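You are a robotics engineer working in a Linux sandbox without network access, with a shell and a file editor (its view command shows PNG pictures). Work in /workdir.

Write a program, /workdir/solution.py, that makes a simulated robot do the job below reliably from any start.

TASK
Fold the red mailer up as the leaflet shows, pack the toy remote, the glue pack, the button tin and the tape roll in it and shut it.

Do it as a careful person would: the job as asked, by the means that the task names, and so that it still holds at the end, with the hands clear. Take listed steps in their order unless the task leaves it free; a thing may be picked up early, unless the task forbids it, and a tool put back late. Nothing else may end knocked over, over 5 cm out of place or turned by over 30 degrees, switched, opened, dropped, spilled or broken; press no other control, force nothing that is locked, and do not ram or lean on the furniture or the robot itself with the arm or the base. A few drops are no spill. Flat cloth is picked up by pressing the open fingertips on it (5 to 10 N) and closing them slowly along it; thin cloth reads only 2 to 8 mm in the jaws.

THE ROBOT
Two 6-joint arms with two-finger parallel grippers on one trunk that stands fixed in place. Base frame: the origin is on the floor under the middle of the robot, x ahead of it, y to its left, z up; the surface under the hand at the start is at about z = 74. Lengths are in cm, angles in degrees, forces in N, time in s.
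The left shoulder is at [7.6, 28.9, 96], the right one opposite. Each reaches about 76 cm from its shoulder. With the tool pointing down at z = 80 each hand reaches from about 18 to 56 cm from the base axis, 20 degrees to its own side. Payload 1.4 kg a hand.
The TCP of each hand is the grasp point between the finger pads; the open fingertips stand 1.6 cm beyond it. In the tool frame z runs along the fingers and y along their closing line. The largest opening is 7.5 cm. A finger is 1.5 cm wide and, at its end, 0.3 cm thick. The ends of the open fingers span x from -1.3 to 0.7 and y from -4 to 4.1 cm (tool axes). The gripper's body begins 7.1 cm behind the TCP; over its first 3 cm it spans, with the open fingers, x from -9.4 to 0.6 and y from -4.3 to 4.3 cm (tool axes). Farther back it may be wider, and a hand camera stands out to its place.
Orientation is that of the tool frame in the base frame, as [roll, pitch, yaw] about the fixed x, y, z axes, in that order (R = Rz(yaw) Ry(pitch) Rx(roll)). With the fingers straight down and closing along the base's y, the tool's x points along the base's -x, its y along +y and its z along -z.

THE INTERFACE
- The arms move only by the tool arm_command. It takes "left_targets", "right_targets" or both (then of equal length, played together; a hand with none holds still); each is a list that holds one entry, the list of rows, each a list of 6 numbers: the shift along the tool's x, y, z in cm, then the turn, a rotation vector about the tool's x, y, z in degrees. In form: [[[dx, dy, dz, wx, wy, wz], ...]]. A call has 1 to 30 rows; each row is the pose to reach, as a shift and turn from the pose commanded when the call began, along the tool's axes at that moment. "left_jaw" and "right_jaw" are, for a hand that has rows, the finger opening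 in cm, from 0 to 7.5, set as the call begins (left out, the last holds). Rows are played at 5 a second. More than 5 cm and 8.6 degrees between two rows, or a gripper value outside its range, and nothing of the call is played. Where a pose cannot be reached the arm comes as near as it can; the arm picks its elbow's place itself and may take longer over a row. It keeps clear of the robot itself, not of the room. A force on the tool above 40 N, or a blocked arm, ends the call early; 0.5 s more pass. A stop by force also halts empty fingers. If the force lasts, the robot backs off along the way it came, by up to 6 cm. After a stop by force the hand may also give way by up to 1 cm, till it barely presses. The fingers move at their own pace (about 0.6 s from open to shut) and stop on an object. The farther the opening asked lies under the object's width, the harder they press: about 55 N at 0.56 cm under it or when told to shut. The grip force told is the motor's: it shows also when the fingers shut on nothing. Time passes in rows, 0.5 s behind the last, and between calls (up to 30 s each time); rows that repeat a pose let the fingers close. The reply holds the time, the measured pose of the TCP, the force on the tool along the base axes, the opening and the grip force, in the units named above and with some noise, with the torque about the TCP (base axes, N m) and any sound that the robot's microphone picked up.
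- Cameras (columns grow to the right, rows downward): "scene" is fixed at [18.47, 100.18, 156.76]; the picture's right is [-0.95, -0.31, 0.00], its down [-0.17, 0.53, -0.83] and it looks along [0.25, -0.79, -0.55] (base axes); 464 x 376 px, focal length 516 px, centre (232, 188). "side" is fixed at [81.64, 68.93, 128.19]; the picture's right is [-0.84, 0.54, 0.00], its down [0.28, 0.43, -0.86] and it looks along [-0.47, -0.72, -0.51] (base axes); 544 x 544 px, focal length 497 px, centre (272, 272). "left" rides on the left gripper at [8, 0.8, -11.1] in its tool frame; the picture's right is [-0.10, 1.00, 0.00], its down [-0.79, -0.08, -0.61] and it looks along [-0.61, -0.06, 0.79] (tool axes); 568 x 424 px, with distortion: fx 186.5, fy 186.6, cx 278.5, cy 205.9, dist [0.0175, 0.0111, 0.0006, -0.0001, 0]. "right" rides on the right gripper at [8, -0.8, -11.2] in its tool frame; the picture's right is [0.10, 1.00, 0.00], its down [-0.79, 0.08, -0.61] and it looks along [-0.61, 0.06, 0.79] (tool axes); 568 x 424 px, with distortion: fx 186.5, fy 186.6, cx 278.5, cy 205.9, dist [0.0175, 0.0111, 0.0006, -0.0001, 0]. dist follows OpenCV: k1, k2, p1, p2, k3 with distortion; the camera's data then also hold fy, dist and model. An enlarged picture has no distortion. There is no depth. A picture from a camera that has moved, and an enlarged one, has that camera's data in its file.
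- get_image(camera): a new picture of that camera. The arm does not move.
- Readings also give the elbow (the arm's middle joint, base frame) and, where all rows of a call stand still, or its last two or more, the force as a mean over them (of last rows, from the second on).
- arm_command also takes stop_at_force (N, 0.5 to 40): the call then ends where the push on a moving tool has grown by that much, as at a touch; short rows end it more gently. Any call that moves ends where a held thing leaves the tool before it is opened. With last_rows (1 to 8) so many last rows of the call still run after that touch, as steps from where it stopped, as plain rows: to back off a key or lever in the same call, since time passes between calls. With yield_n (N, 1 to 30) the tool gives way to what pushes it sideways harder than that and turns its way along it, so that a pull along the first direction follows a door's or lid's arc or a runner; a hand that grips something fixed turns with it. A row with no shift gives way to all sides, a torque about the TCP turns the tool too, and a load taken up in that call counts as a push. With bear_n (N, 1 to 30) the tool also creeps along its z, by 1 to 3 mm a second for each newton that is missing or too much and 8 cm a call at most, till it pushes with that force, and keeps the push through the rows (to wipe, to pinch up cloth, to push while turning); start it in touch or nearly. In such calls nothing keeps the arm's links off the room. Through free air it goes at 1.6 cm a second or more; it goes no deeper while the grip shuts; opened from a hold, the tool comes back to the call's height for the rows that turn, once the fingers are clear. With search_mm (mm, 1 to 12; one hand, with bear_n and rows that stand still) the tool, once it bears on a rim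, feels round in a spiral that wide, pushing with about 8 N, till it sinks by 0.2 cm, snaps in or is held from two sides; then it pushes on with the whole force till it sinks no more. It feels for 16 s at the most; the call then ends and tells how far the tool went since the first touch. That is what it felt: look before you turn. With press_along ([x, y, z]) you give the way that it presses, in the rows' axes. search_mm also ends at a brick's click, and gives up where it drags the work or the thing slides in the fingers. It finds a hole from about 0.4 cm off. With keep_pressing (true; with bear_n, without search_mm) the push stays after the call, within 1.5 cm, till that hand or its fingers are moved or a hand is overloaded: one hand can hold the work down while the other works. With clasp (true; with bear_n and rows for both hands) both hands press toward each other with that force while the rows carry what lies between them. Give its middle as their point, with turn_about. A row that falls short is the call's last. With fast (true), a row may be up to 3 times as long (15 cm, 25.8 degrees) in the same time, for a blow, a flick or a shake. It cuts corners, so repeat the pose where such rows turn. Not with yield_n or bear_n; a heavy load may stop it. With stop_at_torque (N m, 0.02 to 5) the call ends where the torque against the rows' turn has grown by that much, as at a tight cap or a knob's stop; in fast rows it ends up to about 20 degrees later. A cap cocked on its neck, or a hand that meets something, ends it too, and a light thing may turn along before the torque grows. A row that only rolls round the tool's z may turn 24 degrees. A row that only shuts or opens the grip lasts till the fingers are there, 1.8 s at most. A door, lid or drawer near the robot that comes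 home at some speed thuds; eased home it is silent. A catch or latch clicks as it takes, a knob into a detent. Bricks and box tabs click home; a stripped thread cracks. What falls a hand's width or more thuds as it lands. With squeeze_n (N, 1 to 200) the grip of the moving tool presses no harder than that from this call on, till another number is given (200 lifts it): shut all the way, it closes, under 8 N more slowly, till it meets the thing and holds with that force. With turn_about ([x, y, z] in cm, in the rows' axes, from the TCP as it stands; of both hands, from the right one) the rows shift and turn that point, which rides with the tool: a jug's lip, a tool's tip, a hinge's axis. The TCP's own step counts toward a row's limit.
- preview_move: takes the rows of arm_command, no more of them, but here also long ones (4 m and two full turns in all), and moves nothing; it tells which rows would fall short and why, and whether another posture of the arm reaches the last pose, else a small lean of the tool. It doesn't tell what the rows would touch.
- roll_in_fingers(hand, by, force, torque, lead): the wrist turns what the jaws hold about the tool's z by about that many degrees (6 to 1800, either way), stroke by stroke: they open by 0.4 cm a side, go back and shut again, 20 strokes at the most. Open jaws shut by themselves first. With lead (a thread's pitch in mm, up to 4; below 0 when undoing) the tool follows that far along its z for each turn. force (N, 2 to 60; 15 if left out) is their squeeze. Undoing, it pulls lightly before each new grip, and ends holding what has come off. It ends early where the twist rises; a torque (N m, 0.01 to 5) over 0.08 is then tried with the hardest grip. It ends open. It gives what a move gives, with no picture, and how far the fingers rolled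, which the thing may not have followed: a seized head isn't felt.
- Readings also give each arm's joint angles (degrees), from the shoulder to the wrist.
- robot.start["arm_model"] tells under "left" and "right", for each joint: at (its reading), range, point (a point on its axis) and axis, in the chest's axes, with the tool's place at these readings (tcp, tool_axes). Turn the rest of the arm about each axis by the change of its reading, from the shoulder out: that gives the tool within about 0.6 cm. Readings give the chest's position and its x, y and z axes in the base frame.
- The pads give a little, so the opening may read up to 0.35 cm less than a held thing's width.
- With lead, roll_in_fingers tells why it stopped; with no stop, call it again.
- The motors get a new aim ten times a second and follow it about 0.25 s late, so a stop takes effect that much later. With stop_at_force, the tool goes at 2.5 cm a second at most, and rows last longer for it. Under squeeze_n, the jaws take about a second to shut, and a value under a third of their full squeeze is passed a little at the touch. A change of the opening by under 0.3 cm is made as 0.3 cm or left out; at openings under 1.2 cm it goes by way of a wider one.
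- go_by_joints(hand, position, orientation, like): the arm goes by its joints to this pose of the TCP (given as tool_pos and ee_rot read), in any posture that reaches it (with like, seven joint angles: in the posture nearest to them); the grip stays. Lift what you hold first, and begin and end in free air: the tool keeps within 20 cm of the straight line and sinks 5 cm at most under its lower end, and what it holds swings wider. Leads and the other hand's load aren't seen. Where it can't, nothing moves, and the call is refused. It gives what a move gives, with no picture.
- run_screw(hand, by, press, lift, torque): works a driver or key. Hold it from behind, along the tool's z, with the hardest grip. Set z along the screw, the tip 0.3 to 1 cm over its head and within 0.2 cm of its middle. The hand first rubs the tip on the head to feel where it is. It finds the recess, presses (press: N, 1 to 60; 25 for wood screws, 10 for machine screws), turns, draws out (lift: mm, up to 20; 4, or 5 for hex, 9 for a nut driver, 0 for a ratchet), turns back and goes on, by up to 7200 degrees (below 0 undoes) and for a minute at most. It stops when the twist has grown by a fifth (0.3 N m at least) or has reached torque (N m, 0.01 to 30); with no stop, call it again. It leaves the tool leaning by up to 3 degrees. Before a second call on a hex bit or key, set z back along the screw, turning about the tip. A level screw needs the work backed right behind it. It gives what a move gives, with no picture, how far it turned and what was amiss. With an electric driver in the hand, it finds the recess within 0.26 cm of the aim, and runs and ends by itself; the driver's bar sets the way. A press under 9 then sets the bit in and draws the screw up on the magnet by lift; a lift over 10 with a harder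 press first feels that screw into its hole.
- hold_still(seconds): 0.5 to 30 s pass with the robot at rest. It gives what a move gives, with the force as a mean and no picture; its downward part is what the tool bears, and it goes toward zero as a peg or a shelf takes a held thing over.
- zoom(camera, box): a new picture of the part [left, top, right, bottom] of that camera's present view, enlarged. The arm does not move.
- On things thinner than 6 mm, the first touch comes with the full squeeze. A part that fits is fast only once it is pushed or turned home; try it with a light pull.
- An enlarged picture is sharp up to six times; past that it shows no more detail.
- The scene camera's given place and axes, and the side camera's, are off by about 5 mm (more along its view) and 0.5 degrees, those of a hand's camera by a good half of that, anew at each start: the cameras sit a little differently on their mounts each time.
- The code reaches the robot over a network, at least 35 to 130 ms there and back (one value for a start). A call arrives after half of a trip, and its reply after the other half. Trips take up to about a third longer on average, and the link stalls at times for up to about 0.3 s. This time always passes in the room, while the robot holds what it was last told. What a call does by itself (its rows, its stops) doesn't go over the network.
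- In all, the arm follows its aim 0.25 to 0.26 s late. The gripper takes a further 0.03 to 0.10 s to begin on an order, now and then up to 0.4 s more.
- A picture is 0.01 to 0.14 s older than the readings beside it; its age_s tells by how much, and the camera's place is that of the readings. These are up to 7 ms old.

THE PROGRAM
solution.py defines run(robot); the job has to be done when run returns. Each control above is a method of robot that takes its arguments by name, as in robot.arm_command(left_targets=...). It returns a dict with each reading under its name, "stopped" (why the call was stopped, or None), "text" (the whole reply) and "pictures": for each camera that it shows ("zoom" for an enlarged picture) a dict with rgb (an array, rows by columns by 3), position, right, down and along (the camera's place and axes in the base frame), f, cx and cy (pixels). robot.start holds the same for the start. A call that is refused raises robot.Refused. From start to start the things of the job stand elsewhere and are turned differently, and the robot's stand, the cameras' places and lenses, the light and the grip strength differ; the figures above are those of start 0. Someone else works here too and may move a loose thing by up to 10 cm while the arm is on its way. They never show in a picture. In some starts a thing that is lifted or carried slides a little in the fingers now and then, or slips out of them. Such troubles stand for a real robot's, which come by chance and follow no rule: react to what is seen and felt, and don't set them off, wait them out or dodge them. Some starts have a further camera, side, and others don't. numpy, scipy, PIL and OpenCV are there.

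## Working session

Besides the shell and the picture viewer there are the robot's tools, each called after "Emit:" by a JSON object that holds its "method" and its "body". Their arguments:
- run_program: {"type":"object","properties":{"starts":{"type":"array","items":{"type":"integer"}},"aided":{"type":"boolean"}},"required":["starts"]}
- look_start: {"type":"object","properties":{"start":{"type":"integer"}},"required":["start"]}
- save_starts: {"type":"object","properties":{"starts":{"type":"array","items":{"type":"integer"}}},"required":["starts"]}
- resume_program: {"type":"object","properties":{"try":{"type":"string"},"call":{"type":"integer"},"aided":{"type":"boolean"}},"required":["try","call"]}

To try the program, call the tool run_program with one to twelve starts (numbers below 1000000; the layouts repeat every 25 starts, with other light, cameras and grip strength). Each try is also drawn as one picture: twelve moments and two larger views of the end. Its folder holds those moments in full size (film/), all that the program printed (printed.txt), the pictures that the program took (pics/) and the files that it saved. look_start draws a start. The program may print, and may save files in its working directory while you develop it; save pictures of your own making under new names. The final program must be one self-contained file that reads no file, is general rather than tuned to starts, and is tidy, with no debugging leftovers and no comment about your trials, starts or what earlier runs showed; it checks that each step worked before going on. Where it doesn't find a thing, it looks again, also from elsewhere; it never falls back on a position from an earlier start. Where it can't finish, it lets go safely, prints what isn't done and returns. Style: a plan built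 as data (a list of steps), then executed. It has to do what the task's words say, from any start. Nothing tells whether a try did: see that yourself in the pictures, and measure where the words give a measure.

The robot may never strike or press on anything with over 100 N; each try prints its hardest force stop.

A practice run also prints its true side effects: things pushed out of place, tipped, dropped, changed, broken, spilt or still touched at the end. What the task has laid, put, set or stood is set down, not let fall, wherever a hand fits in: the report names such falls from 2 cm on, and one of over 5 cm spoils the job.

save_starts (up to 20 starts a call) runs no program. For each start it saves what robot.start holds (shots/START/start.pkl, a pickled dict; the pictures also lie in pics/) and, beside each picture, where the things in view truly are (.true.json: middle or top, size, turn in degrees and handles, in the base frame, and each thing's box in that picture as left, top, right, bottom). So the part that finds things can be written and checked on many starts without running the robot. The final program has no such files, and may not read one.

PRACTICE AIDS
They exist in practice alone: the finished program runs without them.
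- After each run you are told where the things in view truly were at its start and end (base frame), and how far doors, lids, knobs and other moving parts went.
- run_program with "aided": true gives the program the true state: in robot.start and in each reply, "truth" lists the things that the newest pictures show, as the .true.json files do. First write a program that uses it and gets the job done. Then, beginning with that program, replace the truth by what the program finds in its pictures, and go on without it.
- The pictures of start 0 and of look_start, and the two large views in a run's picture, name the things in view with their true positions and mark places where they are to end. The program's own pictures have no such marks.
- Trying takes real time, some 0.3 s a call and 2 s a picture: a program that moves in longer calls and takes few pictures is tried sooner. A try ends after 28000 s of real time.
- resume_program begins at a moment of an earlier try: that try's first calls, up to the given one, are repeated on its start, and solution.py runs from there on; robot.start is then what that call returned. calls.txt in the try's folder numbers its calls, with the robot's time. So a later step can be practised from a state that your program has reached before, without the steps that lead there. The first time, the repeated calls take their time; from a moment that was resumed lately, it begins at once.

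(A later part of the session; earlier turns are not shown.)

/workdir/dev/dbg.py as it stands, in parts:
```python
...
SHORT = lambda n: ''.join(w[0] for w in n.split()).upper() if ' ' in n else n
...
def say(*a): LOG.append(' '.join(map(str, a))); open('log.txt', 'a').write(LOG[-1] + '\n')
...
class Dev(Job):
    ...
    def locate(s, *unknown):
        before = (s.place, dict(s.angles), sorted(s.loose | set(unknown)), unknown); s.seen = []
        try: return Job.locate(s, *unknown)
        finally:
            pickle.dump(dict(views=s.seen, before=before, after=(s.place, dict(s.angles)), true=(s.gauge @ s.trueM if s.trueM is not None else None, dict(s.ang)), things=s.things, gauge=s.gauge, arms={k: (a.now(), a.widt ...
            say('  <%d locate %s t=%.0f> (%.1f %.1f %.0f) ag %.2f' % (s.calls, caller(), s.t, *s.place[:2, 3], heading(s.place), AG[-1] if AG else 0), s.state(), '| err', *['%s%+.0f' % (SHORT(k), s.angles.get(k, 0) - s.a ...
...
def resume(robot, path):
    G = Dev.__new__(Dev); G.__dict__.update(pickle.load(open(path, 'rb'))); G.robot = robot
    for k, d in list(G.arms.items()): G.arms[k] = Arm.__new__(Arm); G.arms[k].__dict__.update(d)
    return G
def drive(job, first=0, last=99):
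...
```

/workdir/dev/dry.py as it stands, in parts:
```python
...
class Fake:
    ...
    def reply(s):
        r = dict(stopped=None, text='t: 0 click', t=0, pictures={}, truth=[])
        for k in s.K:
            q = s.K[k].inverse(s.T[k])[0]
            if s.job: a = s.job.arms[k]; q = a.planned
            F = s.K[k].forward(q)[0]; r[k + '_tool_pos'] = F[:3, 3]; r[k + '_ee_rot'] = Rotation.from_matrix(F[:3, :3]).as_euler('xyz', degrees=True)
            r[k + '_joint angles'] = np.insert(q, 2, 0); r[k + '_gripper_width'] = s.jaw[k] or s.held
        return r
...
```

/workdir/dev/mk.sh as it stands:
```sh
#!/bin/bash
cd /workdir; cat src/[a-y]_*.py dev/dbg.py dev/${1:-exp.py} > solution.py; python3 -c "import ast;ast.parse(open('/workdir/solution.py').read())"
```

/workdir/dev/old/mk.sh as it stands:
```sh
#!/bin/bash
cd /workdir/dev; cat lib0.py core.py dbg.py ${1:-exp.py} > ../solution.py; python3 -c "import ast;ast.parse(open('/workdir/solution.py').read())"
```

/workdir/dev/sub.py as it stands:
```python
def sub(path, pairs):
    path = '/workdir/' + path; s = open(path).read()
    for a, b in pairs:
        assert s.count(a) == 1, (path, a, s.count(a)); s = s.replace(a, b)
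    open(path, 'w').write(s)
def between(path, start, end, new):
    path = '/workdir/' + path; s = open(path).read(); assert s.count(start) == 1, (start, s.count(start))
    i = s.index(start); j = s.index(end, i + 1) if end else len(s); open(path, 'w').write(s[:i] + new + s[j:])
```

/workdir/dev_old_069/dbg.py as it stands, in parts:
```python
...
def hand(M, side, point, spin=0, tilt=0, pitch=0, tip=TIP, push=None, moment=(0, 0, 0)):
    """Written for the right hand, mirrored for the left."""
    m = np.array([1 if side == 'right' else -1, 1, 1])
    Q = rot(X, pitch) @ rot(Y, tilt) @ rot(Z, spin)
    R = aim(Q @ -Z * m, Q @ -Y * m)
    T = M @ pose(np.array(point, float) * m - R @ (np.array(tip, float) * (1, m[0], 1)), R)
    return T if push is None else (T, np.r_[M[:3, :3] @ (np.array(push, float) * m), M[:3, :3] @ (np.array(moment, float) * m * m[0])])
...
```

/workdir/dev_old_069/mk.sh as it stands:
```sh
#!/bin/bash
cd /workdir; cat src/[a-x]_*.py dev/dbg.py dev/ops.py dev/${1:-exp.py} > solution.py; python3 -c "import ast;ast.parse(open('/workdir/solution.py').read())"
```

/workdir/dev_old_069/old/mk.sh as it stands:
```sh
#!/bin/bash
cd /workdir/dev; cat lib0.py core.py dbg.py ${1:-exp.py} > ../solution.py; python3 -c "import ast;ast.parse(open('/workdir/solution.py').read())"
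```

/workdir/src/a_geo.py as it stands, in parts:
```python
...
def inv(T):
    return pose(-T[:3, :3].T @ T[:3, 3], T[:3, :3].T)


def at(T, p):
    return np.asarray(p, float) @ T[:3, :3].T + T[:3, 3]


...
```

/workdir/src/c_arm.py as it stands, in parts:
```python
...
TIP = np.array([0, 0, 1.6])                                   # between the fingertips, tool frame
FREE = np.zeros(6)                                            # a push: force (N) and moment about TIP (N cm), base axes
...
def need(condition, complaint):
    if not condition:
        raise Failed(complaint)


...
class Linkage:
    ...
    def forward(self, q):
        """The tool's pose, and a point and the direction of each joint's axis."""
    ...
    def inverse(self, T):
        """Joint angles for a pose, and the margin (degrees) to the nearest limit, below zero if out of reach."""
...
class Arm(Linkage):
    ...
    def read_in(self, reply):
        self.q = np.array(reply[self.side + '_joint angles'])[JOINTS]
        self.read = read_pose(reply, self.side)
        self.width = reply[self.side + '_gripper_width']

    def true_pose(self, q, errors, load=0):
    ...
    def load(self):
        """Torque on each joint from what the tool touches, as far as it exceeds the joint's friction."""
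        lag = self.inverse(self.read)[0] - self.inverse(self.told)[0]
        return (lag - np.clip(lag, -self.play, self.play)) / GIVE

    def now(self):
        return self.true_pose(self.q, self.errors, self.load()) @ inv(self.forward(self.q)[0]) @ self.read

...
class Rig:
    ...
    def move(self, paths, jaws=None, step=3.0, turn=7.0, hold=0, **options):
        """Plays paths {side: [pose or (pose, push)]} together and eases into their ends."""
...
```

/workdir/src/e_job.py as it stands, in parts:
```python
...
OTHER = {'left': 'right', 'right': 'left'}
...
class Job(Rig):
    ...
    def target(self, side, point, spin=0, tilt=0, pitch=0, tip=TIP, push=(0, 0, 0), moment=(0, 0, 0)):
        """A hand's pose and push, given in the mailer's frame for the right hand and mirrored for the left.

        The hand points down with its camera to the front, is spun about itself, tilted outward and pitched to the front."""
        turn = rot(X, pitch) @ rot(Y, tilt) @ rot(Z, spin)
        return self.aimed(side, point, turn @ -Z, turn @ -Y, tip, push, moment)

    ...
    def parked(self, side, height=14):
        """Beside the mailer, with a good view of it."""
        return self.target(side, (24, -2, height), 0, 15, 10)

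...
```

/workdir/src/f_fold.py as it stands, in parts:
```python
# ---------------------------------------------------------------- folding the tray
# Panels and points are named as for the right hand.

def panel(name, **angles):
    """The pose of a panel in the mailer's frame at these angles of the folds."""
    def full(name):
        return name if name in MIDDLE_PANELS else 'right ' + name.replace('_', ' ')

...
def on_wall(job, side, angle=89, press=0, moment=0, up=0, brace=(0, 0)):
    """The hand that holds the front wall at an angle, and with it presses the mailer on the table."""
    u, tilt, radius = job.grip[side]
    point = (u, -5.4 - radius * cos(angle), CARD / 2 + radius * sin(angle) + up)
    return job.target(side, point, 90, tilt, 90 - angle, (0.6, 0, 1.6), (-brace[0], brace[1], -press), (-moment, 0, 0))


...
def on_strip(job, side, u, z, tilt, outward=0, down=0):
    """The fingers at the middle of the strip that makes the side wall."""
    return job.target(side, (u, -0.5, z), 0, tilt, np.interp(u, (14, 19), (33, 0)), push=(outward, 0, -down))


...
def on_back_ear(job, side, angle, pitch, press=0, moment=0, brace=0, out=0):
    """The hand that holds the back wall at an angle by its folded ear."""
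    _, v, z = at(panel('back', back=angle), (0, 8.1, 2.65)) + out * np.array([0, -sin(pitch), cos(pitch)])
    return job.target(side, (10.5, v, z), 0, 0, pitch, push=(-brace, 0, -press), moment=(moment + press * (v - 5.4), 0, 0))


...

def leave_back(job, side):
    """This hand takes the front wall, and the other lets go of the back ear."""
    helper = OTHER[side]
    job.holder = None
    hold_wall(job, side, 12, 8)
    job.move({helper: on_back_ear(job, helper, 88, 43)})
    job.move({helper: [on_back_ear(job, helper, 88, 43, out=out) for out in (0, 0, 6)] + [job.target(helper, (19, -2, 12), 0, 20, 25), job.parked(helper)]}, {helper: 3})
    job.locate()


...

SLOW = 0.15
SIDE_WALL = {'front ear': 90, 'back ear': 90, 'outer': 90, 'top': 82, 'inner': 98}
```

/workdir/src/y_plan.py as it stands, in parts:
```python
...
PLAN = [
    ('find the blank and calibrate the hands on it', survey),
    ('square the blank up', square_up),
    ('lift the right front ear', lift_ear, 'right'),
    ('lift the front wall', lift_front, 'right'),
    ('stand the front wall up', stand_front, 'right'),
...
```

Emit:
{"method": "resume_program", "body": {"try": "071_start3", "call": 314, "aided": true}}

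```text
start 3: the program ran to its end; ended at 429 s after 39 calls; force stops 0; side effects: mailer left back ear is still touched; picture: runs/076_start3/film.png
truly, at the start (base frame, cm): red mailer middle [38.8, -1.6, 74.1], turned -68.0 degrees; toy remote middle [60.8, 41.3, 75.7], turned 68.0 degrees; red mailer inside top [39.1, -1.4, 74.3], turned -68.0 degrees; glue pack middle [45.5, -34.9, 75.8], turned -104.0 degrees; button tin middle [34.5, -33.7, 75.8], turned -96.0 degrees; tape roll middle [55.5, 29.4, 75.7], turned 156.0 degrees; red mailer right front ear middle [36.1, -16.6, 74.1], turned to -0.0 degrees (shut 90.0, open 0.0); red mailer front wall middle [31.1, -4.7, 74.1], turned to -0.0 degrees (shut 90.0, open 0.0); red mailer right outer wall middle [44.0, -14.3, 74.1], turned to -0.0 degrees (shut 90.0, open 0.0); red mailer right wall top middle [45.2, -17.3, 74.1], turned to 0.0 degrees (shut 90.0, open 0.0); red mailer right inner wall middle [46.4, -20.2, 74.1], turned to 0.0 degrees (shut 90.0, open 0.0); red mailer left front ear middle [26.3, 7.2, 74.1], turned to -0.0 degrees (shut 90.0, open 0.0); red mailer right back ear middle [51.2, -10.4, 74.1], turned to 0.0 degrees (shut 90.0, open 0.0); red mailer back wall middle [46.5, 1.6, 74.1], turned to -0.0 degrees (shut 90.0, open 0.0); red mailer left outer wall middle [33.6, 11.2, 74.1], turned to -0.0 degrees (shut 90.0, open 0.0); goods board middle [39.5, -34.2, 74.4], turned -96.0 degrees
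truly, at the end (base frame, cm): red mailer middle [39.1, -1.2, 74.2], turned -83.0 degrees; toy remote middle [60.8, 41.3, 75.7], turned 68.0 degrees; red mailer inside top [39.5, -1.2, 74.3], turned -83.0 degrees; glue pack middle [45.5, -34.9, 75.8], turned -104.0 degrees; button tin middle [34.5, -33.7, 75.8], turned -96.0 degrees; tape roll middle [55.5, 29.4, 75.7], turned 156.0 degrees; red mailer right outer wall middle [40.4, -12.0, 77.1], turned to 89.8 degrees (shut 90.0, open 0.0); red mailer right inner wall middle [40.3, -11.3, 77.3], turned to 109.1 degrees (shut 90.0, open 0.0); red mailer left back ear middle [41.0, 9.6, 77.0], turned to 89.6 degrees (shut 90.0, open 0.0); red mailer right front ear middle [37.0, -12.1, 77.2], turned to 89.5 degrees (shut 90.0, open 0.0); red mailer right wall top middle [40.4, -11.7, 80.1], turned to 69.5 degrees (shut 90.0, open 0.0); red mailer right back ear middle [43.4, -11.3, 77.0], turned to 89.5 degrees (shut 90.0, open 0.0); red mailer left outer wall middle [37.5, 12.4, 74.6], turned to 8.3 degrees (shut 90.0, open 0.0); red mailer left front ear middle [34.5, 9.0, 77.2], turned to 85.8 degrees (shut 90.0, open 0.0); red mailer left wall top middle [37.1, 15.6, 75.1], turned to 3.5 degrees (shut 90.0, open 0.0); red mailer left lid wing middle [43.2, 11.2, 85.3], turned to 1.3 degrees (shut 90.0, open 0.0)
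truly, parts that move: red mailer right front ear turns from 90 (shut) to 0 (open) degrees: -0 at the start, -0 to 95.9 on the way, 89.5 at the end; red mailer front wall turns from 90 (shut) to 0 (open) degrees: -0 at the start, -0 to 79.5 on the way, 79.5 at the end; red mailer right outer wall turns from 90 (shut) to 0 (open) degrees: -0 at the start, -0 to 90.5 on the way, 89.8 at the end; red mailer right wall top turns from 90 (shut) to 0 (open) degrees: 0 at the start, 0 to 89.6 on the way, 69.5 at the end; red mailer right inner wall turns from 90 (shut) to 0 (open) degrees: 0 at the start, 0 to 110 on the way, 109.1 at the end; red mailer left front ear turns from 90 (shut) to 0 (open) degrees: -0 at the start, -0 to 85.9 on the way, 85.8 at the end; red mailer right back ear turns from 90 (shut) to 0 (open) degrees: 0 at the start, 0 to 90.4 on the way, 89.5 at the end; red mailer back wall turns from 90 (shut) to 0 (open) degrees: -0 at the start, -0 to 87.4 on the way, 87.4 at the end
done 14 t 429
```

```bash
cd /workdir; grep -v "^  \[" runs/076_start3/log.txt; grep -o "w[0-9.]*" runs/076_start3/log.txt | tr '\n' ' '
```

```text
== 14 x call 314 t 384
       front=79.5 back=87.4 RFE=88.3 RBE=89.0 RO=85.5 RT=13.3 RI=4.0 tip [10.71 -0.43  8.57]
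       front=79.5 back=87.4 RFE=90.2 RBE=90.4 RO=90.5 RT=18.6 RI=7.0 tip [11.15 -0.56  8.43]
       front=79.5 back=87.4 RFE=90.3 RBE=90.4 RO=90.5 RT=26.7 RI=10.2 tip [10.75 -0.52  8.27]
       front=79.5 back=87.4 RFE=90.6 RBE=90.4 RO=90.5 RT=42.9 RI=10.6 tip [10.25 -0.5   7.79]
       front=79.5 back=87.4 RFE=92.7 RBE=90.4 RO=90.4 RT=60.8 RI=12.3 tip [ 9.86 -0.47  7.11]
       front=79.5 back=87.4 RFE=94.3 RBE=90.4 RO=90.4 RT=70.5 RI=12.6 tip [ 9.74 -0.43  6.78]
       front=79.5 back=87.4 RFE=95.7 RBE=90.4 RO=90.5 RT=78.0 RI=16.8 tip [ 9.67 -0.4   6.43]
       front=79.5 back=87.4 RFE=95.9 RBE=89.8 RO=90.3 RT=81.3 RI=35.6 tip [ 9.08 -0.58  5.47]
       front=79.5 back=87.4 RFE=95.5 RBE=90.0 RO=90.4 RT=82.3 RI=43.0 tip [ 9.02 -0.8   4.95]
       front=79.5 back=87.4 RFE=94.4 RBE=89.7 RO=90.2 RT=84.3 RI=48.8 tip [ 9.07 -0.91  4.46]
       front=79.5 back=87.4 RFE=89.2 RBE=89.3 RO=88.3 RT=88.8 RI=57.0 tip [ 9.35 -0.93  3.68]
       front=79.5 back=87.4 RFE=89.3 RBE=89.4 RO=88.9 RT=89.6 RI=73.7 tip [ 9.92 -0.89  1.89]
       front=79.5 back=87.4 RFE=89.3 RBE=89.4 RO=88.9 RT=89.5 RI=74.1 tip [ 9.84 -0.53  1.22]
       front=79.5 back=87.4 RFE=89.3 RBE=89.4 RO=89.2 RT=73.8 RI=98.2 tip [10.08 -0.25  1.35]
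       front=79.5 back=87.4 RFE=89.5 RBE=89.5 RO=90.0 RT=70.2 RI=109.9 tip [10.41 -0.22  1.3 ]
       front=79.5 back=87.4 RFE=89.5 RBE=89.5 RO=89.8 RT=69.5 RI=109.2 tip [10.48 -0.57  1.09]
       front=79.5 back=87.4 RFE=89.5 RBE=89.5 RO=90.0 RT=70.0 RI=110.0 tip [10.35 -0.43  1.12]
       front=79.5 back=87.4 RFE=89.5 RBE=89.5 RO=89.8 RT=69.5 RI=109.2 tip [10.34 -0.43  1.14]
== end call 353
w0.00 w0.20 w0.00 w0.20 w2.97 w2.97 w2.97 w3.00 w3.00 w3.00 w3.04 w3.00 w3.00 w3.00 w3.00 w3.00 w1.62 w0.26 w0.89 w0.23 w2.97 w0.92 w3.04 
```

```bash
cd /workdir; ls runs/075_start3 | head -30; tail -18 runs/075_start3/calls.txt | cut -c1-250
```

```text
calls.txt
film
film.png
lags.pkl
log.txt
pics
printed.txt
s316_close_side_24.jpg
s318_close_side_25.jpg
s320_close_side_27.jpg
s323_close_side_28.jpg
s325_close_side_30.jpg
s327_tabs_catch_3.jpg
s329_tabs_catch_3.jpg
s331_tabs_catch_6.jpg
s333_tabs_catch_7.jpg
s335_tabs_catch_9.jpg
s339_close_side_38.jpg
s342_failed.jpg
solution.py
325 405.2 s zoom
326 407.6 s arm_command
327 407.7 s zoom
328 409.5 s arm_command
329 409.6 s zoom
330 410.9 s arm_command
331 411.0 s zoom
332 413.4 s arm_command
333 413.5 s zoom
334 414.7 s arm_command
335 414.8 s zoom
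336 416.6 s arm_command
337 417.9 s arm_command
338 420.3 s arm_command
339 420.4 s zoom
340 422.4 s arm_command
341 424.9 s arm_command
342 424.9 s zoom
```

```bash
cd /workdir; python3 - <<'EOF'
exec(open('/workdir/dev/sub.py').read())
sub('src/c_arm.py', [("        self.width = reply[self.side + '_gripper_width']\n", "        self.width, self.squeeze = reply[self.side + '_gripper_width'], reply[self.side + '_finger_force']\n")])
EOF
cat > dev/exp_r.py <<'EOF'
def close_side(job, side):
    helper, arm, clicks = OTHER[side], job.arms[side], job.clicks
    def path(*rows):
        return [on_strip(job, side, *row) for row in rows]
    def holding(brace):
        if job.holder == 'back':
            return on_back_ear(job, helper, 88, 43, 12, 32, brace)
        return on_wall(job, helper, 89, 12, 8, brace=(brace, 0))
    def tell(): say('      ', *['%s=%.1f' % (SHORT(k), job.ang[k]) for k in ('front', side + ' front ear', side + ' outer', side + ' top', side + ' inner')], 'tip', at(inv(job.place) @ arm.now(), TIP), arm.width, arm.squeeze)
    def pinch_test():
        between = path((10.45, 1.1, 0))
        for squeeze in (10, 25, 200):
            job.move({side: between, helper: holding(0)}, {side: 0}, step=0.25, hold=5, squeeze_n=squeeze); tell()
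            if arm.width < 1.15:
                break
        job.move({side: between}, {side: 1.5}, hold=4, squeeze_n=200); tell()
        job.move({side: between}, {side: 2}, hold=4); tell()
        job.move({side: between}, {side: 3}, hold=2); tell()
        job.move({side: between}, {side: 1.5}, hold=4); tell()
        job.move({side: between}, {side: 3}, hold=2); tell()
    job.move({side: path((25, 9, 35), (24.3, 2, 40), (23.4, 0.7, 40), (21.3, 0.7, 40)), helper: holding(0)}, {side: 0}, step=2)
    job.move({side: path((19.5, 3.8, 40, -0.5, -1), (16.6, 6.5, 35, -1.3, -0.9), (13.6, 7.8, 22, -1.5, -0.5), (11.2, 8.4, 8, -1.5)),
              helper: holding(1)}, step=0.8, turn=5); tell()
    job.move({side: path((11, 8.4, 4, -1.5))}, {side: 4}, hold=2)
    job.move({side: path((10.1, 7.6, 0, -1.5, 1.5), (9.75, 6.4, 0, -1.5, 3.5), (9.75, 5.5, 0, -1, 4), (9.75, 4.5, 0, 0.5, 3))}, step=0.9); tell()
    job.move({side: path((9.75, 2.2, 0, 1.5, 2.5), (9.75, 1.1, 0, 2, 1.5))}, step=0.5, hold=2); tell()
    pinch_test()
    job.move({side: path((9.9, 3.5, 0), (9.7, 5.3, 0, -1.5))}, step=0.7, turn=5); tell()
    job.move({side: path((9.9, 5.6, 0, -1.5))}, {side: 2.2}, hold=3); tell()
    for row in ((9.9, 5.3, 0, -1.5, 6), (9.9, 5, 0, -1.5, 12), (9.9, 4.8, 0, -1.5, 14)):
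        job.move({side: path(row)}, step=0.2, hold=10); tell()
    job.move({side: path((9.9, 4, 0, 0.5, 4))}, {side: 3}, step=0.3, turn=3); tell()
    job.move({side: path((9.9, 2.2, 0, 1.5, 2.5), (9.9, 1.1, 0, 2, 1.5))}, step=0.5, hold=2); tell()
    pinch_test()
    job.move({side: path((10.45, 8.5, 0))}, step=2)
    job.move({side: path((10.35, 8.5, 0))}, {side: 0}, hold=2)
    job.move({side: path((10.35, 6.2, 0), (10.35, 6.15, 0, 0, 8))}, step=0.7, hold=3); tell()
PLAN[14] = ('x', close_side, 'right')
def run(robot):
    drive(resume(robot, '/workdir/runs/071_start3/state_12.pkl'), 14, 14)
EOF
bash dev/mk.sh exp_r.py
```

```text
(no output)
```

Emit:
{"method": "resume_program", "body": {"try": "071_start3", "call": 314, "aided": true}}

```text
start 3: the program ran to its end; ended at 448 s after 57 calls; force stops 0; side effects: mailer left back ear is still touched; mailer right inner is still touched; picture: runs/077_start3/film.png
truly, at the start (base frame, cm): red mailer middle [38.8, -1.6, 74.1], turned -68.0 degrees; toy remote middle [60.8, 41.3, 75.7], turned 68.0 degrees; red mailer inside top [39.1, -1.4, 74.3], turned -68.0 degrees; glue pack middle [45.5, -34.9, 75.8], turned -104.0 degrees; button tin middle [34.5, -33.7, 75.8], turned -96.0 degrees; tape roll middle [55.5, 29.4, 75.7], turned 156.0 degrees; red mailer right front ear middle [36.1, -16.6, 74.1], turned to -0.0 degrees (shut 90.0, open 0.0); red mailer front wall middle [31.1, -4.7, 74.1], turned to -0.0 degrees (shut 90.0, open 0.0); red mailer right outer wall middle [44.0, -14.3, 74.1], turned to -0.0 degrees (shut 90.0, open 0.0); red mailer right wall top middle [45.2, -17.3, 74.1], turned to 0.0 degrees (shut 90.0, open 0.0); red mailer right inner wall middle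 [46.4, -20.2, 74.1], turned to 0.0 degrees (shut 90.0, open 0.0); red mailer left front ear middle [26.3, 7.2, 74.1], turned to -0.0 degrees (shut 90.0, open 0.0); red mailer right back ear middle [51.2, -10.4, 74.1], turned to 0.0 degrees (shut 90.0, open 0.0); red mailer back wall middle [46.5, 1.6, 74.1], turned to -0.0 degrees (shut 90.0, open 0.0); red mailer left outer wall middle [33.6, 11.2, 74.1], turned to -0.0 degrees (shut 90.0, open 0.0); goods board middle [39.5, -34.2, 74.4], turned -96.0 degrees
truly, at the end (base frame, cm): red mailer middle [40.1, -1.4, 74.1], turned -78.0 degrees; toy remote middle [60.8, 41.3, 75.7], turned 68.0 degrees; red mailer inside top [40.5, -1.3, 74.3], turned -78.0 degrees; glue pack middle [45.5, -34.9, 75.8], turned -104.0 degrees; button tin middle [34.5, -33.7, 75.8], turned -96.0 degrees; tape roll middle [55.5, 29.4, 75.7], turned 156.0 degrees; red mailer left back ear middle [40.8, 9.7, 76.9], turned to 84.5 degrees (shut 90.0, open 0.0); red mailer right inner wall middle [42.5, -12.8, 79.9], turned to 84.1 degrees (shut 90.0, open 0.0); red mailer right front ear middle [38.8, -12.4, 77.3], turned to 90.1 degrees (shut 90.0, open 0.0); red mailer left outer wall middle [37.2, 12.1, 74.6], turned to 8.3 degrees (shut 90.0, open 0.0); red mailer left front ear middle [34.4, 8.3, 77.3], turned to 85.8 degrees (shut 90.0, open 0.0); red mailer right wall top middle [43.1, -15.6, 79.0], turned to 34.2 degrees (shut 90.0, open 0.0); red mailer right outer wall middle [42.7, -13.8, 76.4], turned to 51.0 degrees (shut 90.0, open 0.0); red mailer left wall top middle [36.6, 15.2, 75.1], turned to 3.5 degrees (shut 90.0, open 0.0); red mailer left lid wing middle [42.9, 11.3, 85.3], turned to 0.6 degrees (shut 90.0, open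 0.0); red mailer right back ear middle [45.3, -11.1, 76.9], turned to 87.9 degrees (shut 90.0, open 0.0)
truly, parts that move: red mailer right front ear turns from 90 (shut) to 0 (open) degrees: -0 at the start, -0 to 90.3 on the way, 90.1 at the end; red mailer front wall turns from 90 (shut) to 0 (open) degrees: -0 at the start, -0 to 79.5 on the way, 79.5 at the end; red mailer right outer wall turns from 90 (shut) to 0 (open) degrees: -0 at the start, -0 to 90.5 on the way, 51 at the end; red mailer right wall top turns from 90 (shut) to 0 (open) degrees: 0 at the start, 0 to 58 on the way, 34.2 at the end; red mailer right inner wall turns from 90 (shut) to 0 (open) degrees: 0 at the start, 0 to 122.8 on the way, 84.1 at the end; red mailer left front ear turns from 90 (shut) to 0 (open) degrees: -0 at the start, -0 to 85.9 on the way, 85.8 at the end; red mailer right back ear turns from 90 (shut) to 0 (open) degrees: 0 at the start, 0 to 90.4 on the way, 87.9 at the end; red mailer back wall turns from 90 (shut) to 0 (open) degrees: -0 at the start, -0 to 87.4 on the way, 87.4 at the end
done 14 t 448
```

```bash
cd /workdir; grep -v "^  \[" runs/077_start3/log.txt
```

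```text
== 14 x call 314 t 384
       front=79.5 RFE=88.3 RO=85.5 RT=13.3 RI=4.0 tip [10.71 -0.43  8.57] 0.0 41.0
       front=79.5 RFE=88.4 RO=85.6 RT=56.1 RI=74.5 tip [ 9.44 -0.26  4.72] 4.03 0.9
       front=79.5 RFE=89.3 RO=89.2 RT=55.7 RI=106.8 tip [10.21 -0.95  0.75] 4.03 0.4
       front=79.5 RFE=90.0 RO=90.5 RT=55.0 RI=122.8 tip [10.14 -0.63  1.22] 1.22 3.2
       front=79.5 RFE=90.0 RO=90.5 RT=58.0 RI=121.5 tip [10.33 -0.63  1.16] 0.86 26.1
       front=79.5 RFE=89.8 RO=90.4 RT=56.3 RI=119.7 tip [10.32 -0.6   1.19] 1.49 0.3
       front=79.5 RFE=89.7 RO=90.2 RT=53.8 RI=119.0 tip [10.29 -0.57  1.19] 1.98 0.5
       front=79.5 RFE=89.5 RO=89.9 RT=50.8 RI=116.4 tip [10.31 -0.56  1.18] 3.0 0.2
       front=79.5 RFE=89.9 RO=90.4 RT=51.9 RI=120.9 tip [10.16 -0.33  1.21] 1.52 0.3
       front=79.5 RFE=89.4 RO=89.7 RT=49.4 RI=115.4 tip [10.19 -0.35  1.2 ] 3.04 0.3
       front=79.5 RFE=89.3 RO=89.3 RT=37.7 RI=89.0 tip [ 9.2  -0.45  5.32] 3.04 0.6
       front=79.5 RFE=89.7 RO=90.1 RT=39.3 RI=96.8 tip [ 9.59 -0.5   5.43] 2.18 1.2
       front=79.5 RFE=89.3 RO=89.2 RT=44.9 RI=105.8 tip [ 9.67 -0.9   4.33] 2.18 1.4
       front=79.5 RFE=89.5 RO=89.9 RT=48.2 RI=116.6 tip [ 9.81 -3.36  2.38] 2.18 0.7
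       front=79.5 RFE=89.5 RO=90.0 RT=48.3 RI=118.0 tip [ 9.85 -3.67  2.11] 2.15 0.5
       front=79.5 RFE=89.4 RO=89.5 RT=46.9 RI=113.6 tip [10.39 -2.56  2.3 ] 2.97 0.4
       front=79.5 RFE=89.8 RO=90.3 RT=47.9 RI=120.5 tip [10.72 -1.14  0.7 ] 2.97 0.6
       front=79.5 RFE=89.9 RO=90.4 RT=53.5 RI=121.7 tip [10.56 -0.93  0.9 ] 1.35 6.4
       front=79.5 RFE=90.0 RO=90.5 RT=57.8 RI=121.6 tip [10.69 -1.11  0.83] 0.92 29.6
       front=79.5 RFE=89.9 RO=90.3 RT=53.8 RI=119.7 tip [10.56 -0.79  0.99] 1.55 1.5
       front=79.5 RFE=89.8 RO=90.2 RT=49.5 RI=119.6 tip [10.47 -0.43  1.14] 1.98 1.3
       front=79.5 RFE=89.4 RO=89.6 RT=48.3 RI=114.3 tip [10.33 -0.34  1.21] 2.97 0.7
       front=79.5 RFE=89.9 RO=90.4 RT=52.7 RI=121.0 tip [10.58 -0.43  1.15] 1.52 1.9
       front=79.5 RFE=89.5 RO=89.8 RT=49.5 RI=115.7 tip [10.36 -0.49  1.13] 3.04 0.3
       front=79.5 RFE=89.3 RO=50.8 RT=34.2 RI=84.0 tip [10.1  -0.17  6.92] 0.0 38.7
== end call 371
```

```bash
cd /workdir; cat > dev/exp_r.py <<'EOF'
def close_side(job, side):
    helper, arm, clicks = OTHER[side], job.arms[side], job.clicks
    def path(*rows):
        return [on_strip(job, side, *row) for row in rows]
    def holding(brace):
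        if job.holder == 'back':
            return on_back_ear(job, helper, 88, 43, 12, 32, brace)
        return on_wall(job, helper, 89, 12, 8, brace=(brace, 0))
    def tell(): say('      ', *['%s=%.1f' % (SHORT(k), job.ang[k]) for k in ('front', side + ' front ear', side + ' outer', side + ' top', side + ' inner')], 'tip', at(inv(job.place) @ arm.now(), TIP), arm.width, arm.squeeze)
    between = path((10.45, 1.1, 0))
    def test():
        job.move({side: between}, {side: 3}, hold=2, squeeze_n=200); tell()
        job.move({side: path((10.45, 1.8, 0))}, {side: 0}, hold=10, squeeze_n=1); tell()
        job.move({side: path((10.45, 1.8, 0))}, {side: 3}, hold=2, squeeze_n=200); tell()
    job.move({side: path((25, 9, 35), (24.3, 2, 40), (23.4, 0.7, 40), (21.3, 0.7, 40)), helper: holding(0)}, {side: 0}, step=2)
    job.move({side: path((19.5, 3.8, 40, -0.5, -1), (16.6, 6.5, 35, -1.3, -0.9), (13.6, 7.8, 22, -1.5, -0.5), (11.2, 8.4, 8, -1.5)),
              helper: holding(1)}, step=0.8, turn=5); tell()
    job.move({side: path((11, 8.4, 4, -1.5))}, {side: 4}, hold=2)
    job.move({side: path((10.1, 7.6, 0, -1.5, 1.5), (9.75, 6.4, 0, -1.5, 3.5), (9.75, 5.5, 0, -1, 4), (9.75, 4.5, 0, 0.5, 3))}, step=0.15); tell()
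    job.move({side: path((9.75, 2.2, 0, 1.5, 2.5), (9.75, 1.1, 0, 2, 1.5))}, step=0.5, hold=2); tell()
    for squeeze in (10, 25, 200):
        job.move({side: between, helper: holding(0)}, {side: 0}, step=0.25, hold=5, squeeze_n=squeeze); tell()
        if arm.width < 1.15:
            break
    test()
    job.move({side: path((10.45, 1.8, 0))}, {side: 0}, hold=8, squeeze_n=7); tell()
    job.move({side: path((10.45, 1.3, 0, 0, 8))}, step=0.1, hold=2); tell()
    job.move({side: path((10.45, 1.0, 0, 0, 14))}, step=0.1, hold=2); tell()
    job.move({side: path((10.45, 1.0, 0))}, hold=2); tell()
    test()
    job.move({side: path((10.45, 8.5, 0))}, step=2)
    job.move({side: path((10.35, 8.5, 0))}, {side: 0}, hold=2)
    job.move({side: path((10.35, 6.2, 0), (10.35, 6.15, 0, 0, 8))}, step=0.7, hold=3); tell()
PLAN[14] = ('x', close_side, 'right')
def run(robot):
    drive(resume(robot, '/workdir/runs/071_start3/state_12.pkl'), 14, 14)
EOF
bash dev/mk.sh exp_r.py
```

```text
(no output)
```

Emit:
{"method": "resume_program", "body": {"try": "071_start3", "call": 314, "aided": true}}

```text
start 3: the program ran to its end; ended at 436 s after 40 calls; force stops 0; side effects: mailer left back ear is still touched; mailer right inner is still touched; picture: runs/078_start3/film.png
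truly, at the start (base frame, cm): red mailer middle [38.8, -1.6, 74.1], turned -68.0 degrees; toy remote middle [60.8, 41.3, 75.7], turned 68.0 degrees; red mailer inside top [39.1, -1.4, 74.3], turned -68.0 degrees; glue pack middle [45.5, -34.9, 75.8], turned -104.0 degrees; button tin middle [34.5, -33.7, 75.8], turned -96.0 degrees; tape roll middle [55.5, 29.4, 75.7], turned 156.0 degrees; red mailer right front ear middle [36.1, -16.6, 74.1], turned to -0.0 degrees (shut 90.0, open 0.0); red mailer front wall middle [31.1, -4.7, 74.1], turned to -0.0 degrees (shut 90.0, open 0.0); red mailer right outer wall middle [44.0, -14.3, 74.1], turned to -0.0 degrees (shut 90.0, open 0.0); red mailer right wall top middle [45.2, -17.3, 74.1], turned to 0.0 degrees (shut 90.0, open 0.0); red mailer right inner wall middle [46.4, -20.2, 74.1], turned to 0.0 degrees (shut 90.0, open 0.0); red mailer left front ear middle [26.3, 7.2, 74.1], turned to -0.0 degrees (shut 90.0, open 0.0); red mailer right back ear middle [51.2, -10.4, 74.1], turned to 0.0 degrees (shut 90.0, open 0.0); red mailer back wall middle [46.5, 1.6, 74.1], turned to -0.0 degrees (shut 90.0, open 0.0); red mailer left outer wall middle [33.6, 11.2, 74.1], turned to -0.0 degrees (shut 90.0, open 0.0); goods board middle [39.5, -34.2, 74.4], turned -96.0 degrees
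truly, at the end (base frame, cm): red mailer middle [39.4, -1.3, 74.1], turned -82.0 degrees; toy remote middle [60.8, 41.3, 75.7], turned 68.0 degrees; red mailer inside top [39.8, -1.2, 74.3], turned -82.0 degrees; glue pack middle [45.5, -34.9, 75.8], turned -104.0 degrees; button tin middle [34.5, -33.7, 75.8], turned -96.0 degrees; tape roll middle [55.5, 29.4, 75.7], turned 156.0 degrees; red mailer left back ear middle [40.9, 9.6, 77.0], turned to 88.2 degrees (shut 90.0, open 0.0); red mailer right inner wall middle [41.0, -12.3, 80.0], turned to 68.9 degrees (shut 90.0, open 0.0); red mailer right front ear middle [37.3, -11.9, 77.3], turned to 97.3 degrees (shut 90.0, open 0.0); red mailer right wall top middle [41.4, -15.1, 79.3], turned to 48.0 degrees (shut 90.0, open 0.0); red mailer left outer wall middle [37.4, 12.3, 74.6], turned to 8.3 degrees (shut 90.0, open 0.0); red mailer left front ear middle [34.3, 8.8, 77.3], turned to 85.8 degrees (shut 90.0, open 0.0); red mailer right outer wall middle [41.2, -13.6, 76.6], turned to 55.7 degrees (shut 90.0, open 0.0); red mailer right back ear middle [43.9, -11.3, 77.0], turned to 87.9 degrees (shut 90.0, open 0.0); red mailer left wall top middle [36.9, 15.5, 75.1], turned to 3.5 degrees (shut 90.0, open 0.0); red mailer left lid wing middle [43.1, 11.2, 85.3], turned to 1.3 degrees (shut 90.0, open 0.0)
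truly, parts that move: red mailer right front ear turns from 90 (shut) to 0 (open) degrees: -0 at the start, -0 to 97.3 on the way, 97.3 at the end; red mailer front wall turns from 90 (shut) to 0 (open) degrees: -0 at the start, -0 to 79.5 on the way, 79.5 at the end; red mailer right outer wall turns from 90 (shut) to 0 (open) degrees: -0 at the start, -0 to 90.5 on the way, 55.7 at the end; red mailer right wall top turns from 90 (shut) to 0 (open) degrees: 0 at the start, 0 to 82 on the way, 48 at the end; red mailer right inner wall turns from 90 (shut) to 0 (open) degrees: 0 at the start, 0 to 111 on the way, 68.9 at the end; red mailer left front ear turns from 90 (shut) to 0 (open) degrees: -0 at the start, -0 to 85.9 on the way, 85.8 at the end; red mailer right back ear turns from 90 (shut) to 0 (open) degrees: 0 at the start, 0 to 90.4 on the way, 87.9 at the end; red mailer back wall turns from 90 (shut) to 0 (open) degrees: -0 at the start, -0 to 87.4 on the way, 87.4 at the end
done 14 t 436
```

```bash
cd /workdir; grep -v "^  \[" runs/078_start3/log.txt
```

```text
== 14 x call 314 t 384
       front=79.5 RFE=88.4 RO=85.7 RT=13.4 RI=4.1 tip [10.65 -0.43  8.61] 0.0 41.0
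       front=79.5 RFE=93.1 RO=89.3 RT=82.0 RI=42.5 tip [ 9.32 -0.08  4.89] 4.03 0.7
       front=79.5 RFE=89.2 RO=88.7 RT=80.6 RI=81.5 tip [10.07 -0.71  0.77] 4.03 0.4
       front=79.5 RFE=89.5 RO=89.5 RT=70.7 RI=103.9 tip [10.04 -0.32  1.22] 1.55 4.9
       front=79.5 RFE=89.5 RO=90.0 RT=69.0 RI=111.0 tip [10.25 -0.35  1.21] 0.89 21.3
       front=79.5 RFE=89.3 RO=89.1 RT=68.0 RI=100.9 tip [10.23 -0.35  1.18] 3.0 0.9
       front=79.5 RFE=89.6 RO=89.6 RT=69.6 RI=106.3 tip [10.14 -0.2   1.97] 1.25 0.7
       front=79.5 RFE=89.2 RO=88.9 RT=68.0 RI=97.3 tip [10.17 -0.19  2.02] 2.97 0.1
       front=79.5 RFE=89.6 RO=90.0 RT=69.3 RI=110.7 tip [10.23 -0.34  1.95] 0.92 8.8
       front=79.5 RFE=89.5 RO=90.0 RT=70.1 RI=110.0 tip [10.3  -0.05  1.72] 0.92 9.0
       front=79.5 RFE=89.5 RO=89.9 RT=71.2 RI=108.9 tip [10.29  0.08  1.1 ] 0.92 9.7
       front=79.5 RFE=89.5 RO=89.9 RT=71.3 RI=108.8 tip [10.3  -0.14  0.99] 0.92 8.7
       front=79.5 RFE=89.5 RO=89.8 RT=69.4 RI=109.2 tip [10.46 -0.56  1.18] 3.0 0.1
       front=79.5 RFE=89.7 RO=89.8 RT=68.3 RI=108.9 tip [10.28 -0.29  1.99] 1.16 0.7
       front=79.5 RFE=89.3 RO=89.0 RT=66.9 RI=98.8 tip [10.31 -0.28  2.03] 2.97 0.0
       front=79.5 RFE=91.3 RO=53.2 RT=48.1 RI=68.9 tip [10.03 -0.25  6.81] 0.0 41.6
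== end call 354
```

```bash
cd /workdir; python3 - <<'EOF'
exec(open('/workdir/dev/sub.py').read())
sub('src/c_arm.py', [("        self.width, self.squeeze = reply[self.side + '_gripper_width'], reply[self.side + '_finger_force']\n", "        self.width = reply[self.side + '_gripper_width']\n")])
s = open('src/f_fold.py').read()
a, b = s.index('def close_side('), s.index('def leave_back(')
s = s[:a] + '''def close_side(job, side):
    """Pushes the side strip up, rolls it over the ears with one finger, pinches the two walls together and seats their tabs."""
    helper, arm, clicks = OTHER[side], job.arms[side], job.clicks

    def path(*rows):
        return [on_strip(job, side, *row) for row in rows]

    def holding(brace):
        if job.holder == 'back':
            return on_back_ear(job, helper, 88, 43, 12, 32, brace)
        return on_wall(job, helper, 89, 12, 8, brace=(brace, 0))

    if job.angles.get(side + ' outer', 0) < 30:
        job.move({side: path((25, 9, 35), (24.3, 2, 40), (23.4, 0.7, 40), (21.3, 0.7, 40)), helper: holding(0)}, {side: 0}, step=2)
        job.move({side: path((19.5, 3.8, 40, -0.5, -1), (16.6, 6.5, 35, -1.3, -0.9), (13.6, 7.8, 22, -1.5, -0.5), (11.2, 8.4, 8, -1.5)),
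                  helper: holding(1)}, step=0.8, turn=5)
        job.move({side: path((11, 8.4, 4, -1.5))}, {side: 3}, hold=2)
        job.move({side: path((10.3, 7.5, 4, -1.5, 2), (9.9, 6.5, 4, -1.5, 4), (9.9, 5.7, 4, -1.5, 8), (9.9, 5.3, 4, -1.5, 8),
                             (9.9, 4, 0, 0.5, 4))}, step=0.1)
    else:
        job.move({side: path((17, 12, 33), (13, 6.2, 33)), helper: holding(0)}, {side: 7.5}, step=2)
        job.move({side: path((9.5, 7, 33), (7.9, 6.9, 30, -1.5)), helper: holding(1)}, step=0.8)
        job.move({side: path((7.4, 5.6, 12, -1.5), (7.3, 4.6, 0, -1.5))}, step=0.8, turn=4)
        job.move({side: path((9.6, 4.4, 0, -1))}, {side: 3}, hold=2)
    job.move({side: path((9.9, 2.2, 0, 1.5, 2.5))}, step=0.2, hold=2)
    between = path((10.45, 1.6, 0))
    for squeeze in (10, 25, 200):
        job.move({side: between, helper: holding(0)}, {side: 0}, step=0.25, hold=5, squeeze_n=squeeze)
        if arm.width < 1.15:
            break
    job.move({side: between}, {side: 3}, hold=2, squeeze_n=200)
    job.move({side: between}, {side: 0}, hold=8, squeeze_n=7)
    job.move({side: path((10.45, 1.1, 0, 0, 8), (10.45, 0.9, 0, 0, 14), (10.45, 0.9, 0, 0, 4))}, step=0.1, hold=1)
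    job.move({side: path((10.45, 1, 0))}, {side: 3}, hold=2, squeeze_n=200)
    job.move({side: path((10.45, 8.5, 0))}, step=2)
    job.move({side: path((10.35, 8.5, 0))}, {side: 0}, hold=2)
    job.move({side: path((10.35, 6.2, 0), (10.35, 6.15, 0, 0, 10))}, step=0.7, hold=3)
    job.move({side: path((10.35, 6.2, 0), (10.35, 9, 0))}, step=1)
    job.move({side: [job.target(side, (17, -3, 12), 0, 12, 25), job.parked(side)]})
    job.angles.update({f'{side} {name}': angle for name, angle in (SIDE_WALL if job.clicks > clicks else SPRUNG_WALL).items()})
    need(job.clicks > clicks, 'the tabs of the side wall did not click home')
    job.angles.update(front=88, back=88)
    job.locate()


''' + s[b:]
s = s.replace("\n\nSLOW = 0.15\nSIDE_WALL = {'front ear': 90, 'back ear': 90, 'outer': 90, 'top': 82, 'inner': 98}\n", "")
s = s.replace("# Panels and points are named as for the right hand.\n", "# Panels and points are named as for the right hand.\n\nSIDE_WALL = {'front ear': 90, 'back ear': 90, 'outer': 90, 'top': 82, 'inner': 98}\nSPRUNG_WALL = {'outer': 50, 'top': 47, 'inner': 62}\n\n")
open('src/f_fold.py', 'w').write(s)
EOF
tail -8 src/f_fold.py
cat > dev/exp_r.py <<'EOF'
def again(job, side):
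    job.angles.update({f'{side} {name}': angle for name, angle in SPRUNG_WALL.items()})
    job.locate()
    close_side(job, side)
PLAN[14] = ('x', again, 'right')
def run(robot):
    job = resume(robot, '/workdir/runs/071_start3/state_12.pkl'); CUR[:] = [job]
    r = job.robot.start
    for a in job.arms.values(): a.read_in(r)
    import pickle
    lag = pickle.load(open('/workdir/runs/075_start3/lags.pkl', 'rb'))[-1]
    for k, a in job.arms.items():
        a.told = a.forward(lag[k]['told'])[0] @ inv(a.forward(a.inverse(a.read)[0])[0]) @ a.read; a.heading = lag[k]['head']; a.planned = lag[k]['plan']
    job.arms['right'].goal = job.parked('right')[0]; job.arms['right'].push = FREE
    drive(job, 14, 25)
EOF
bash dev/mk.sh exp_r.py
```

```text
    job.locate()


def finish_tray(job):
    release_wall(job)
    job.angles.update(front=90, back=90)
    job.loose -= {'front', 'back'}
    job.locate()
```

Emit:
{"method": "resume_program", "body": {"try": "075_start3", "call": 27, "aided": true}}

```text
start 3: the program ran to its end; ended at 31 s after 4 calls; force stops 0; side effects: none; picture: runs/079_start3/film.png
truly, at the start (base frame, cm): red mailer middle [38.8, -1.6, 74.1], turned -68.0 degrees; toy remote middle [60.8, 41.3, 75.7], turned 68.0 degrees; red mailer inside top [39.1, -1.4, 74.3], turned -68.0 degrees; glue pack middle [45.5, -34.9, 75.8], turned -104.0 degrees; button tin middle [34.5, -33.7, 75.8], turned -96.0 degrees; tape roll middle [55.5, 29.4, 75.7], turned 156.0 degrees; red mailer right front ear middle [36.1, -16.6, 74.1], turned to -0.0 degrees (shut 90.0, open 0.0); red mailer front wall middle [31.1, -4.7, 74.1], turned to -0.0 degrees (shut 90.0, open 0.0); red mailer right outer wall middle [44.0, -14.3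, 74.1], turned to -0.0 degrees (shut 90.0, open 0.0); red mailer right wall top middle [45.2, -17.3, 74.1], turned to 0.0 degrees (shut 90.0, open 0.0); red mailer right inner wall middle [46.4, -20.2, 74.1], turned to 0.0 degrees (shut 90.0, open 0.0); red mailer left front ear middle [26.3, 7.2, 74.1], turned to -0.0 degrees (shut 90.0, open 0.0); red mailer right back ear middle [51.2, -10.4, 74.1], turned to 0.0 degrees (shut 90.0, open 0.0); red mailer back wall middle [46.5, 1.6, 74.1], turned to -0.0 degrees (shut 90.0, open 0.0); red mailer left outer wall middle [33.6, 11.2, 74.1], turned to -0.0 degrees (shut 90.0, open 0.0); goods board middle [39.5, -34.2, 74.4], turned -96.0 degrees
truly, at the end (base frame, cm): red mailer middle [38.8, -1.6, 74.1], turned -68.0 degrees; toy remote middle [60.8, 41.3, 75.7], turned 68.0 degrees; red mailer inside top [39.1, -1.4, 74.3], turned -68.0 degrees; glue pack middle [45.5, -34.9, 75.8], turned -104.0 degrees; button tin middle [34.5, -33.7, 75.8], turned -96.0 degrees; tape roll middle [55.5, 29.4, 75.7], turned 156.0 degrees; red mailer left back ear middle [41.5, 13.4, 74.1], turned to 0.0 degrees (shut 90.0, open 0.0); red mailer right outer wall middle [44.0, -14.3, 74.1], turned to -0.0 degrees (shut 90.0, open 0.0); red mailer left outer wall middle [33.6, 11.2, 74.1], turned to -0.0 degrees (shut 90.0, open 0.0); red mailer right front ear middle [36.1, -16.6, 74.1], turned to -0.0 degrees (shut 90.0, open 0.0); red mailer right wall top middle [45.2, -17.3, 74.1], turned to 0.0 degrees (shut 90.0, open 0.0); red mailer left wall top middle [32.3, 14.1, 74.1], turned to 0.0 degrees (shut 90.0, open 0.0); red mailer left lid wing middle [49.6, 15.6, 74.1], turned to 0.0 degrees (shut 90.0, open 0.0); red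 mailer back wall middle [46.5, 1.6, 74.1], turned to -0.0 degrees (shut 90.0, open 0.0); red mailer right back ear middle [51.2, -10.4, 74.1], turned to 0.0 degrees (shut 90.0, open 0.0); red mailer right inner wall middle [46.4, -20.2, 74.1], turned to 0.0 degrees (shut 90.0, open 0.0)
truly, parts that move: red mailer right front ear turns from 90 (shut) to 0 (open) degrees: -0 at the start, -0 to -0 on the way, -0 at the end; red mailer front wall turns from 90 (shut) to 0 (open) degrees: -0 at the start, -0 to -0 on the way, -0 at the end; red mailer right outer wall turns from 90 (shut) to 0 (open) degrees: -0 at the start, -0 to -0 on the way, -0 at the end; red mailer right wall top turns from 90 (shut) to 0 (open) degrees: 0 at the start, 0 to 0 on the way, 0 at the end; red mailer right inner wall turns from 90 (shut) to 0 (open) degrees: 0 at the start, 0 to 0 on the way, 0 at the end; red mailer left front ear turns from 90 (shut) to 0 (open) degrees: -0 at the start, -0 to -0 on the way, -0 at the end; red mailer right back ear turns from 90 (shut) to 0 (open) degrees: 0 at the start, 0 to 0 on the way, 0 at the end; red mailer back wall turns from 90 (shut) to 0 (open) degrees: -0 at the start, -0 to -0 on the way, -0 at the end
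step 14 x call 317 Failed('the mailer is not seen as expected')
```

Emit:
{"method": "resume_program", "body": {"try": "075_start3", "call": 341, "aided": true}}

```text
start 3: the program ran to its end; ended at 461 s after 31 calls; force stops 0; side effects: mailer left back ear is still touched; mailer left dust is still touched; picture: runs/080_start3/film.png
truly, at the start (base frame, cm): red mailer middle [38.8, -1.6, 74.1], turned -68.0 degrees; toy remote middle [60.8, 41.3, 75.7], turned 68.0 degrees; red mailer inside top [39.1, -1.4, 74.3], turned -68.0 degrees; glue pack middle [45.5, -34.9, 75.8], turned -104.0 degrees; button tin middle [34.5, -33.7, 75.8], turned -96.0 degrees; tape roll middle [55.5, 29.4, 75.7], turned 156.0 degrees; red mailer right front ear middle [36.1, -16.6, 74.1], turned to -0.0 degrees (shut 90.0, open 0.0); red mailer front wall middle [31.1, -4.7, 74.1], turned to -0.0 degrees (shut 90.0, open 0.0); red mailer right outer wall middle [44.0, -14.3, 74.1], turned to -0.0 degrees (shut 90.0, open 0.0); red mailer right wall top middle [45.2, -17.3, 74.1], turned to 0.0 degrees (shut 90.0, open 0.0); red mailer right inner wall middle [46.4, -20.2, 74.1], turned to 0.0 degrees (shut 90.0, open 0.0); red mailer left front ear middle [26.3, 7.2, 74.1], turned to -0.0 degrees (shut 90.0, open 0.0); red mailer right back ear middle [51.2, -10.4, 74.1], turned to 0.0 degrees (shut 90.0, open 0.0); red mailer back wall middle [46.5, 1.6, 74.1], turned to -0.0 degrees (shut 90.0, open 0.0); red mailer left outer wall middle [33.6, 11.2, 74.1], turned to -0.0 degrees (shut 90.0, open 0.0); goods board middle [39.5, -34.2, 74.4], turned -96.0 degrees
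truly, at the end (base frame, cm): red mailer middle [39.4, -1.3, 74.1], turned -82.0 degrees; toy remote middle [60.8, 41.3, 75.7], turned 68.0 degrees; red mailer inside top [39.8, -1.2, 74.3], turned -82.0 degrees; glue pack middle [45.5, -34.9, 75.8], turned -104.0 degrees; button tin middle [34.5, -33.7, 75.8], turned -96.0 degrees; tape roll middle [55.5, 29.4, 75.7], turned 156.0 degrees; red mailer left back ear middle [40.8, 9.6, 76.8], turned to 89.0 degrees (shut 90.0, open 0.0); red mailer left outer wall middle [37.4, 12.3, 74.6], turned to 8.3 degrees (shut 90.0, open 0.0); red mailer left front ear middle [34.3, 8.8, 77.3], turned to 85.8 degrees (shut 90.0, open 0.0); red mailer left wall top middle [37.0, 15.5, 75.1], turned to 3.5 degrees (shut 90.0, open 0.0); red mailer left lid wing middle [42.8, 11.2, 85.3], turned to -0.2 degrees (shut 90.0, open 0.0); red mailer left inner wall middle [36.5, 18.6, 75.8], turned to 1.2 degrees (shut 90.0, open 0.0); red mailer back wall middle [44.6, -0.5, 77.1], turned to 91.7 degrees (shut 90.0, open 0.0); red mailer front wall middle [33.5, -2.1, 77.0], turned to 79.6 degrees (shut 90.0, open 0.0); red mailer lid middle [44.4, -0.5, 85.2], turned to -0.6 degrees (shut 90.0, open 0.0); red mailer right inner wall middle [41.2, -14.4, 80.6], turned to 70.4 degrees (shut 90.0, open 0.0)
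truly, parts that move: red mailer right front ear turns from 90 (shut) to 0 (open) degrees: -0 at the start, -0 to 91.8 on the way, 86 at the end; red mailer front wall turns from 90 (shut) to 0 (open) degrees: -0 at the start, -0 to 79.6 on the way, 79.6 at the end; red mailer right outer wall turns from 90 (shut) to 0 (open) degrees: -0 at the start, -0 to 90.5 on the way, 42.4 at the end; red mailer right wall top turns from 90 (shut) to 0 (open) degrees: 0 at the start, 0 to 82.4 on the way, 24.1 at the end; red mailer right inner wall turns from 90 (shut) to 0 (open) degrees: 0 at the start, 0 to 121.6 on the way, 70.4 at the end; red mailer left front ear turns from 90 (shut) to 0 (open) degrees: -0 at the start, -0 to 85.9 on the way, 85.8 at the end; red mailer right back ear turns from 90 (shut) to 0 (open) degrees: 0 at the start, 0 to 90.4 on the way, 87.9 at the end; red mailer back wall turns from 90 (shut) to 0 (open) degrees: -0 at the start, -0 to 91.7 on the way, 91.7 at the end
step 14 x call 344 Failed('the tabs of the side wall did not click home')
```

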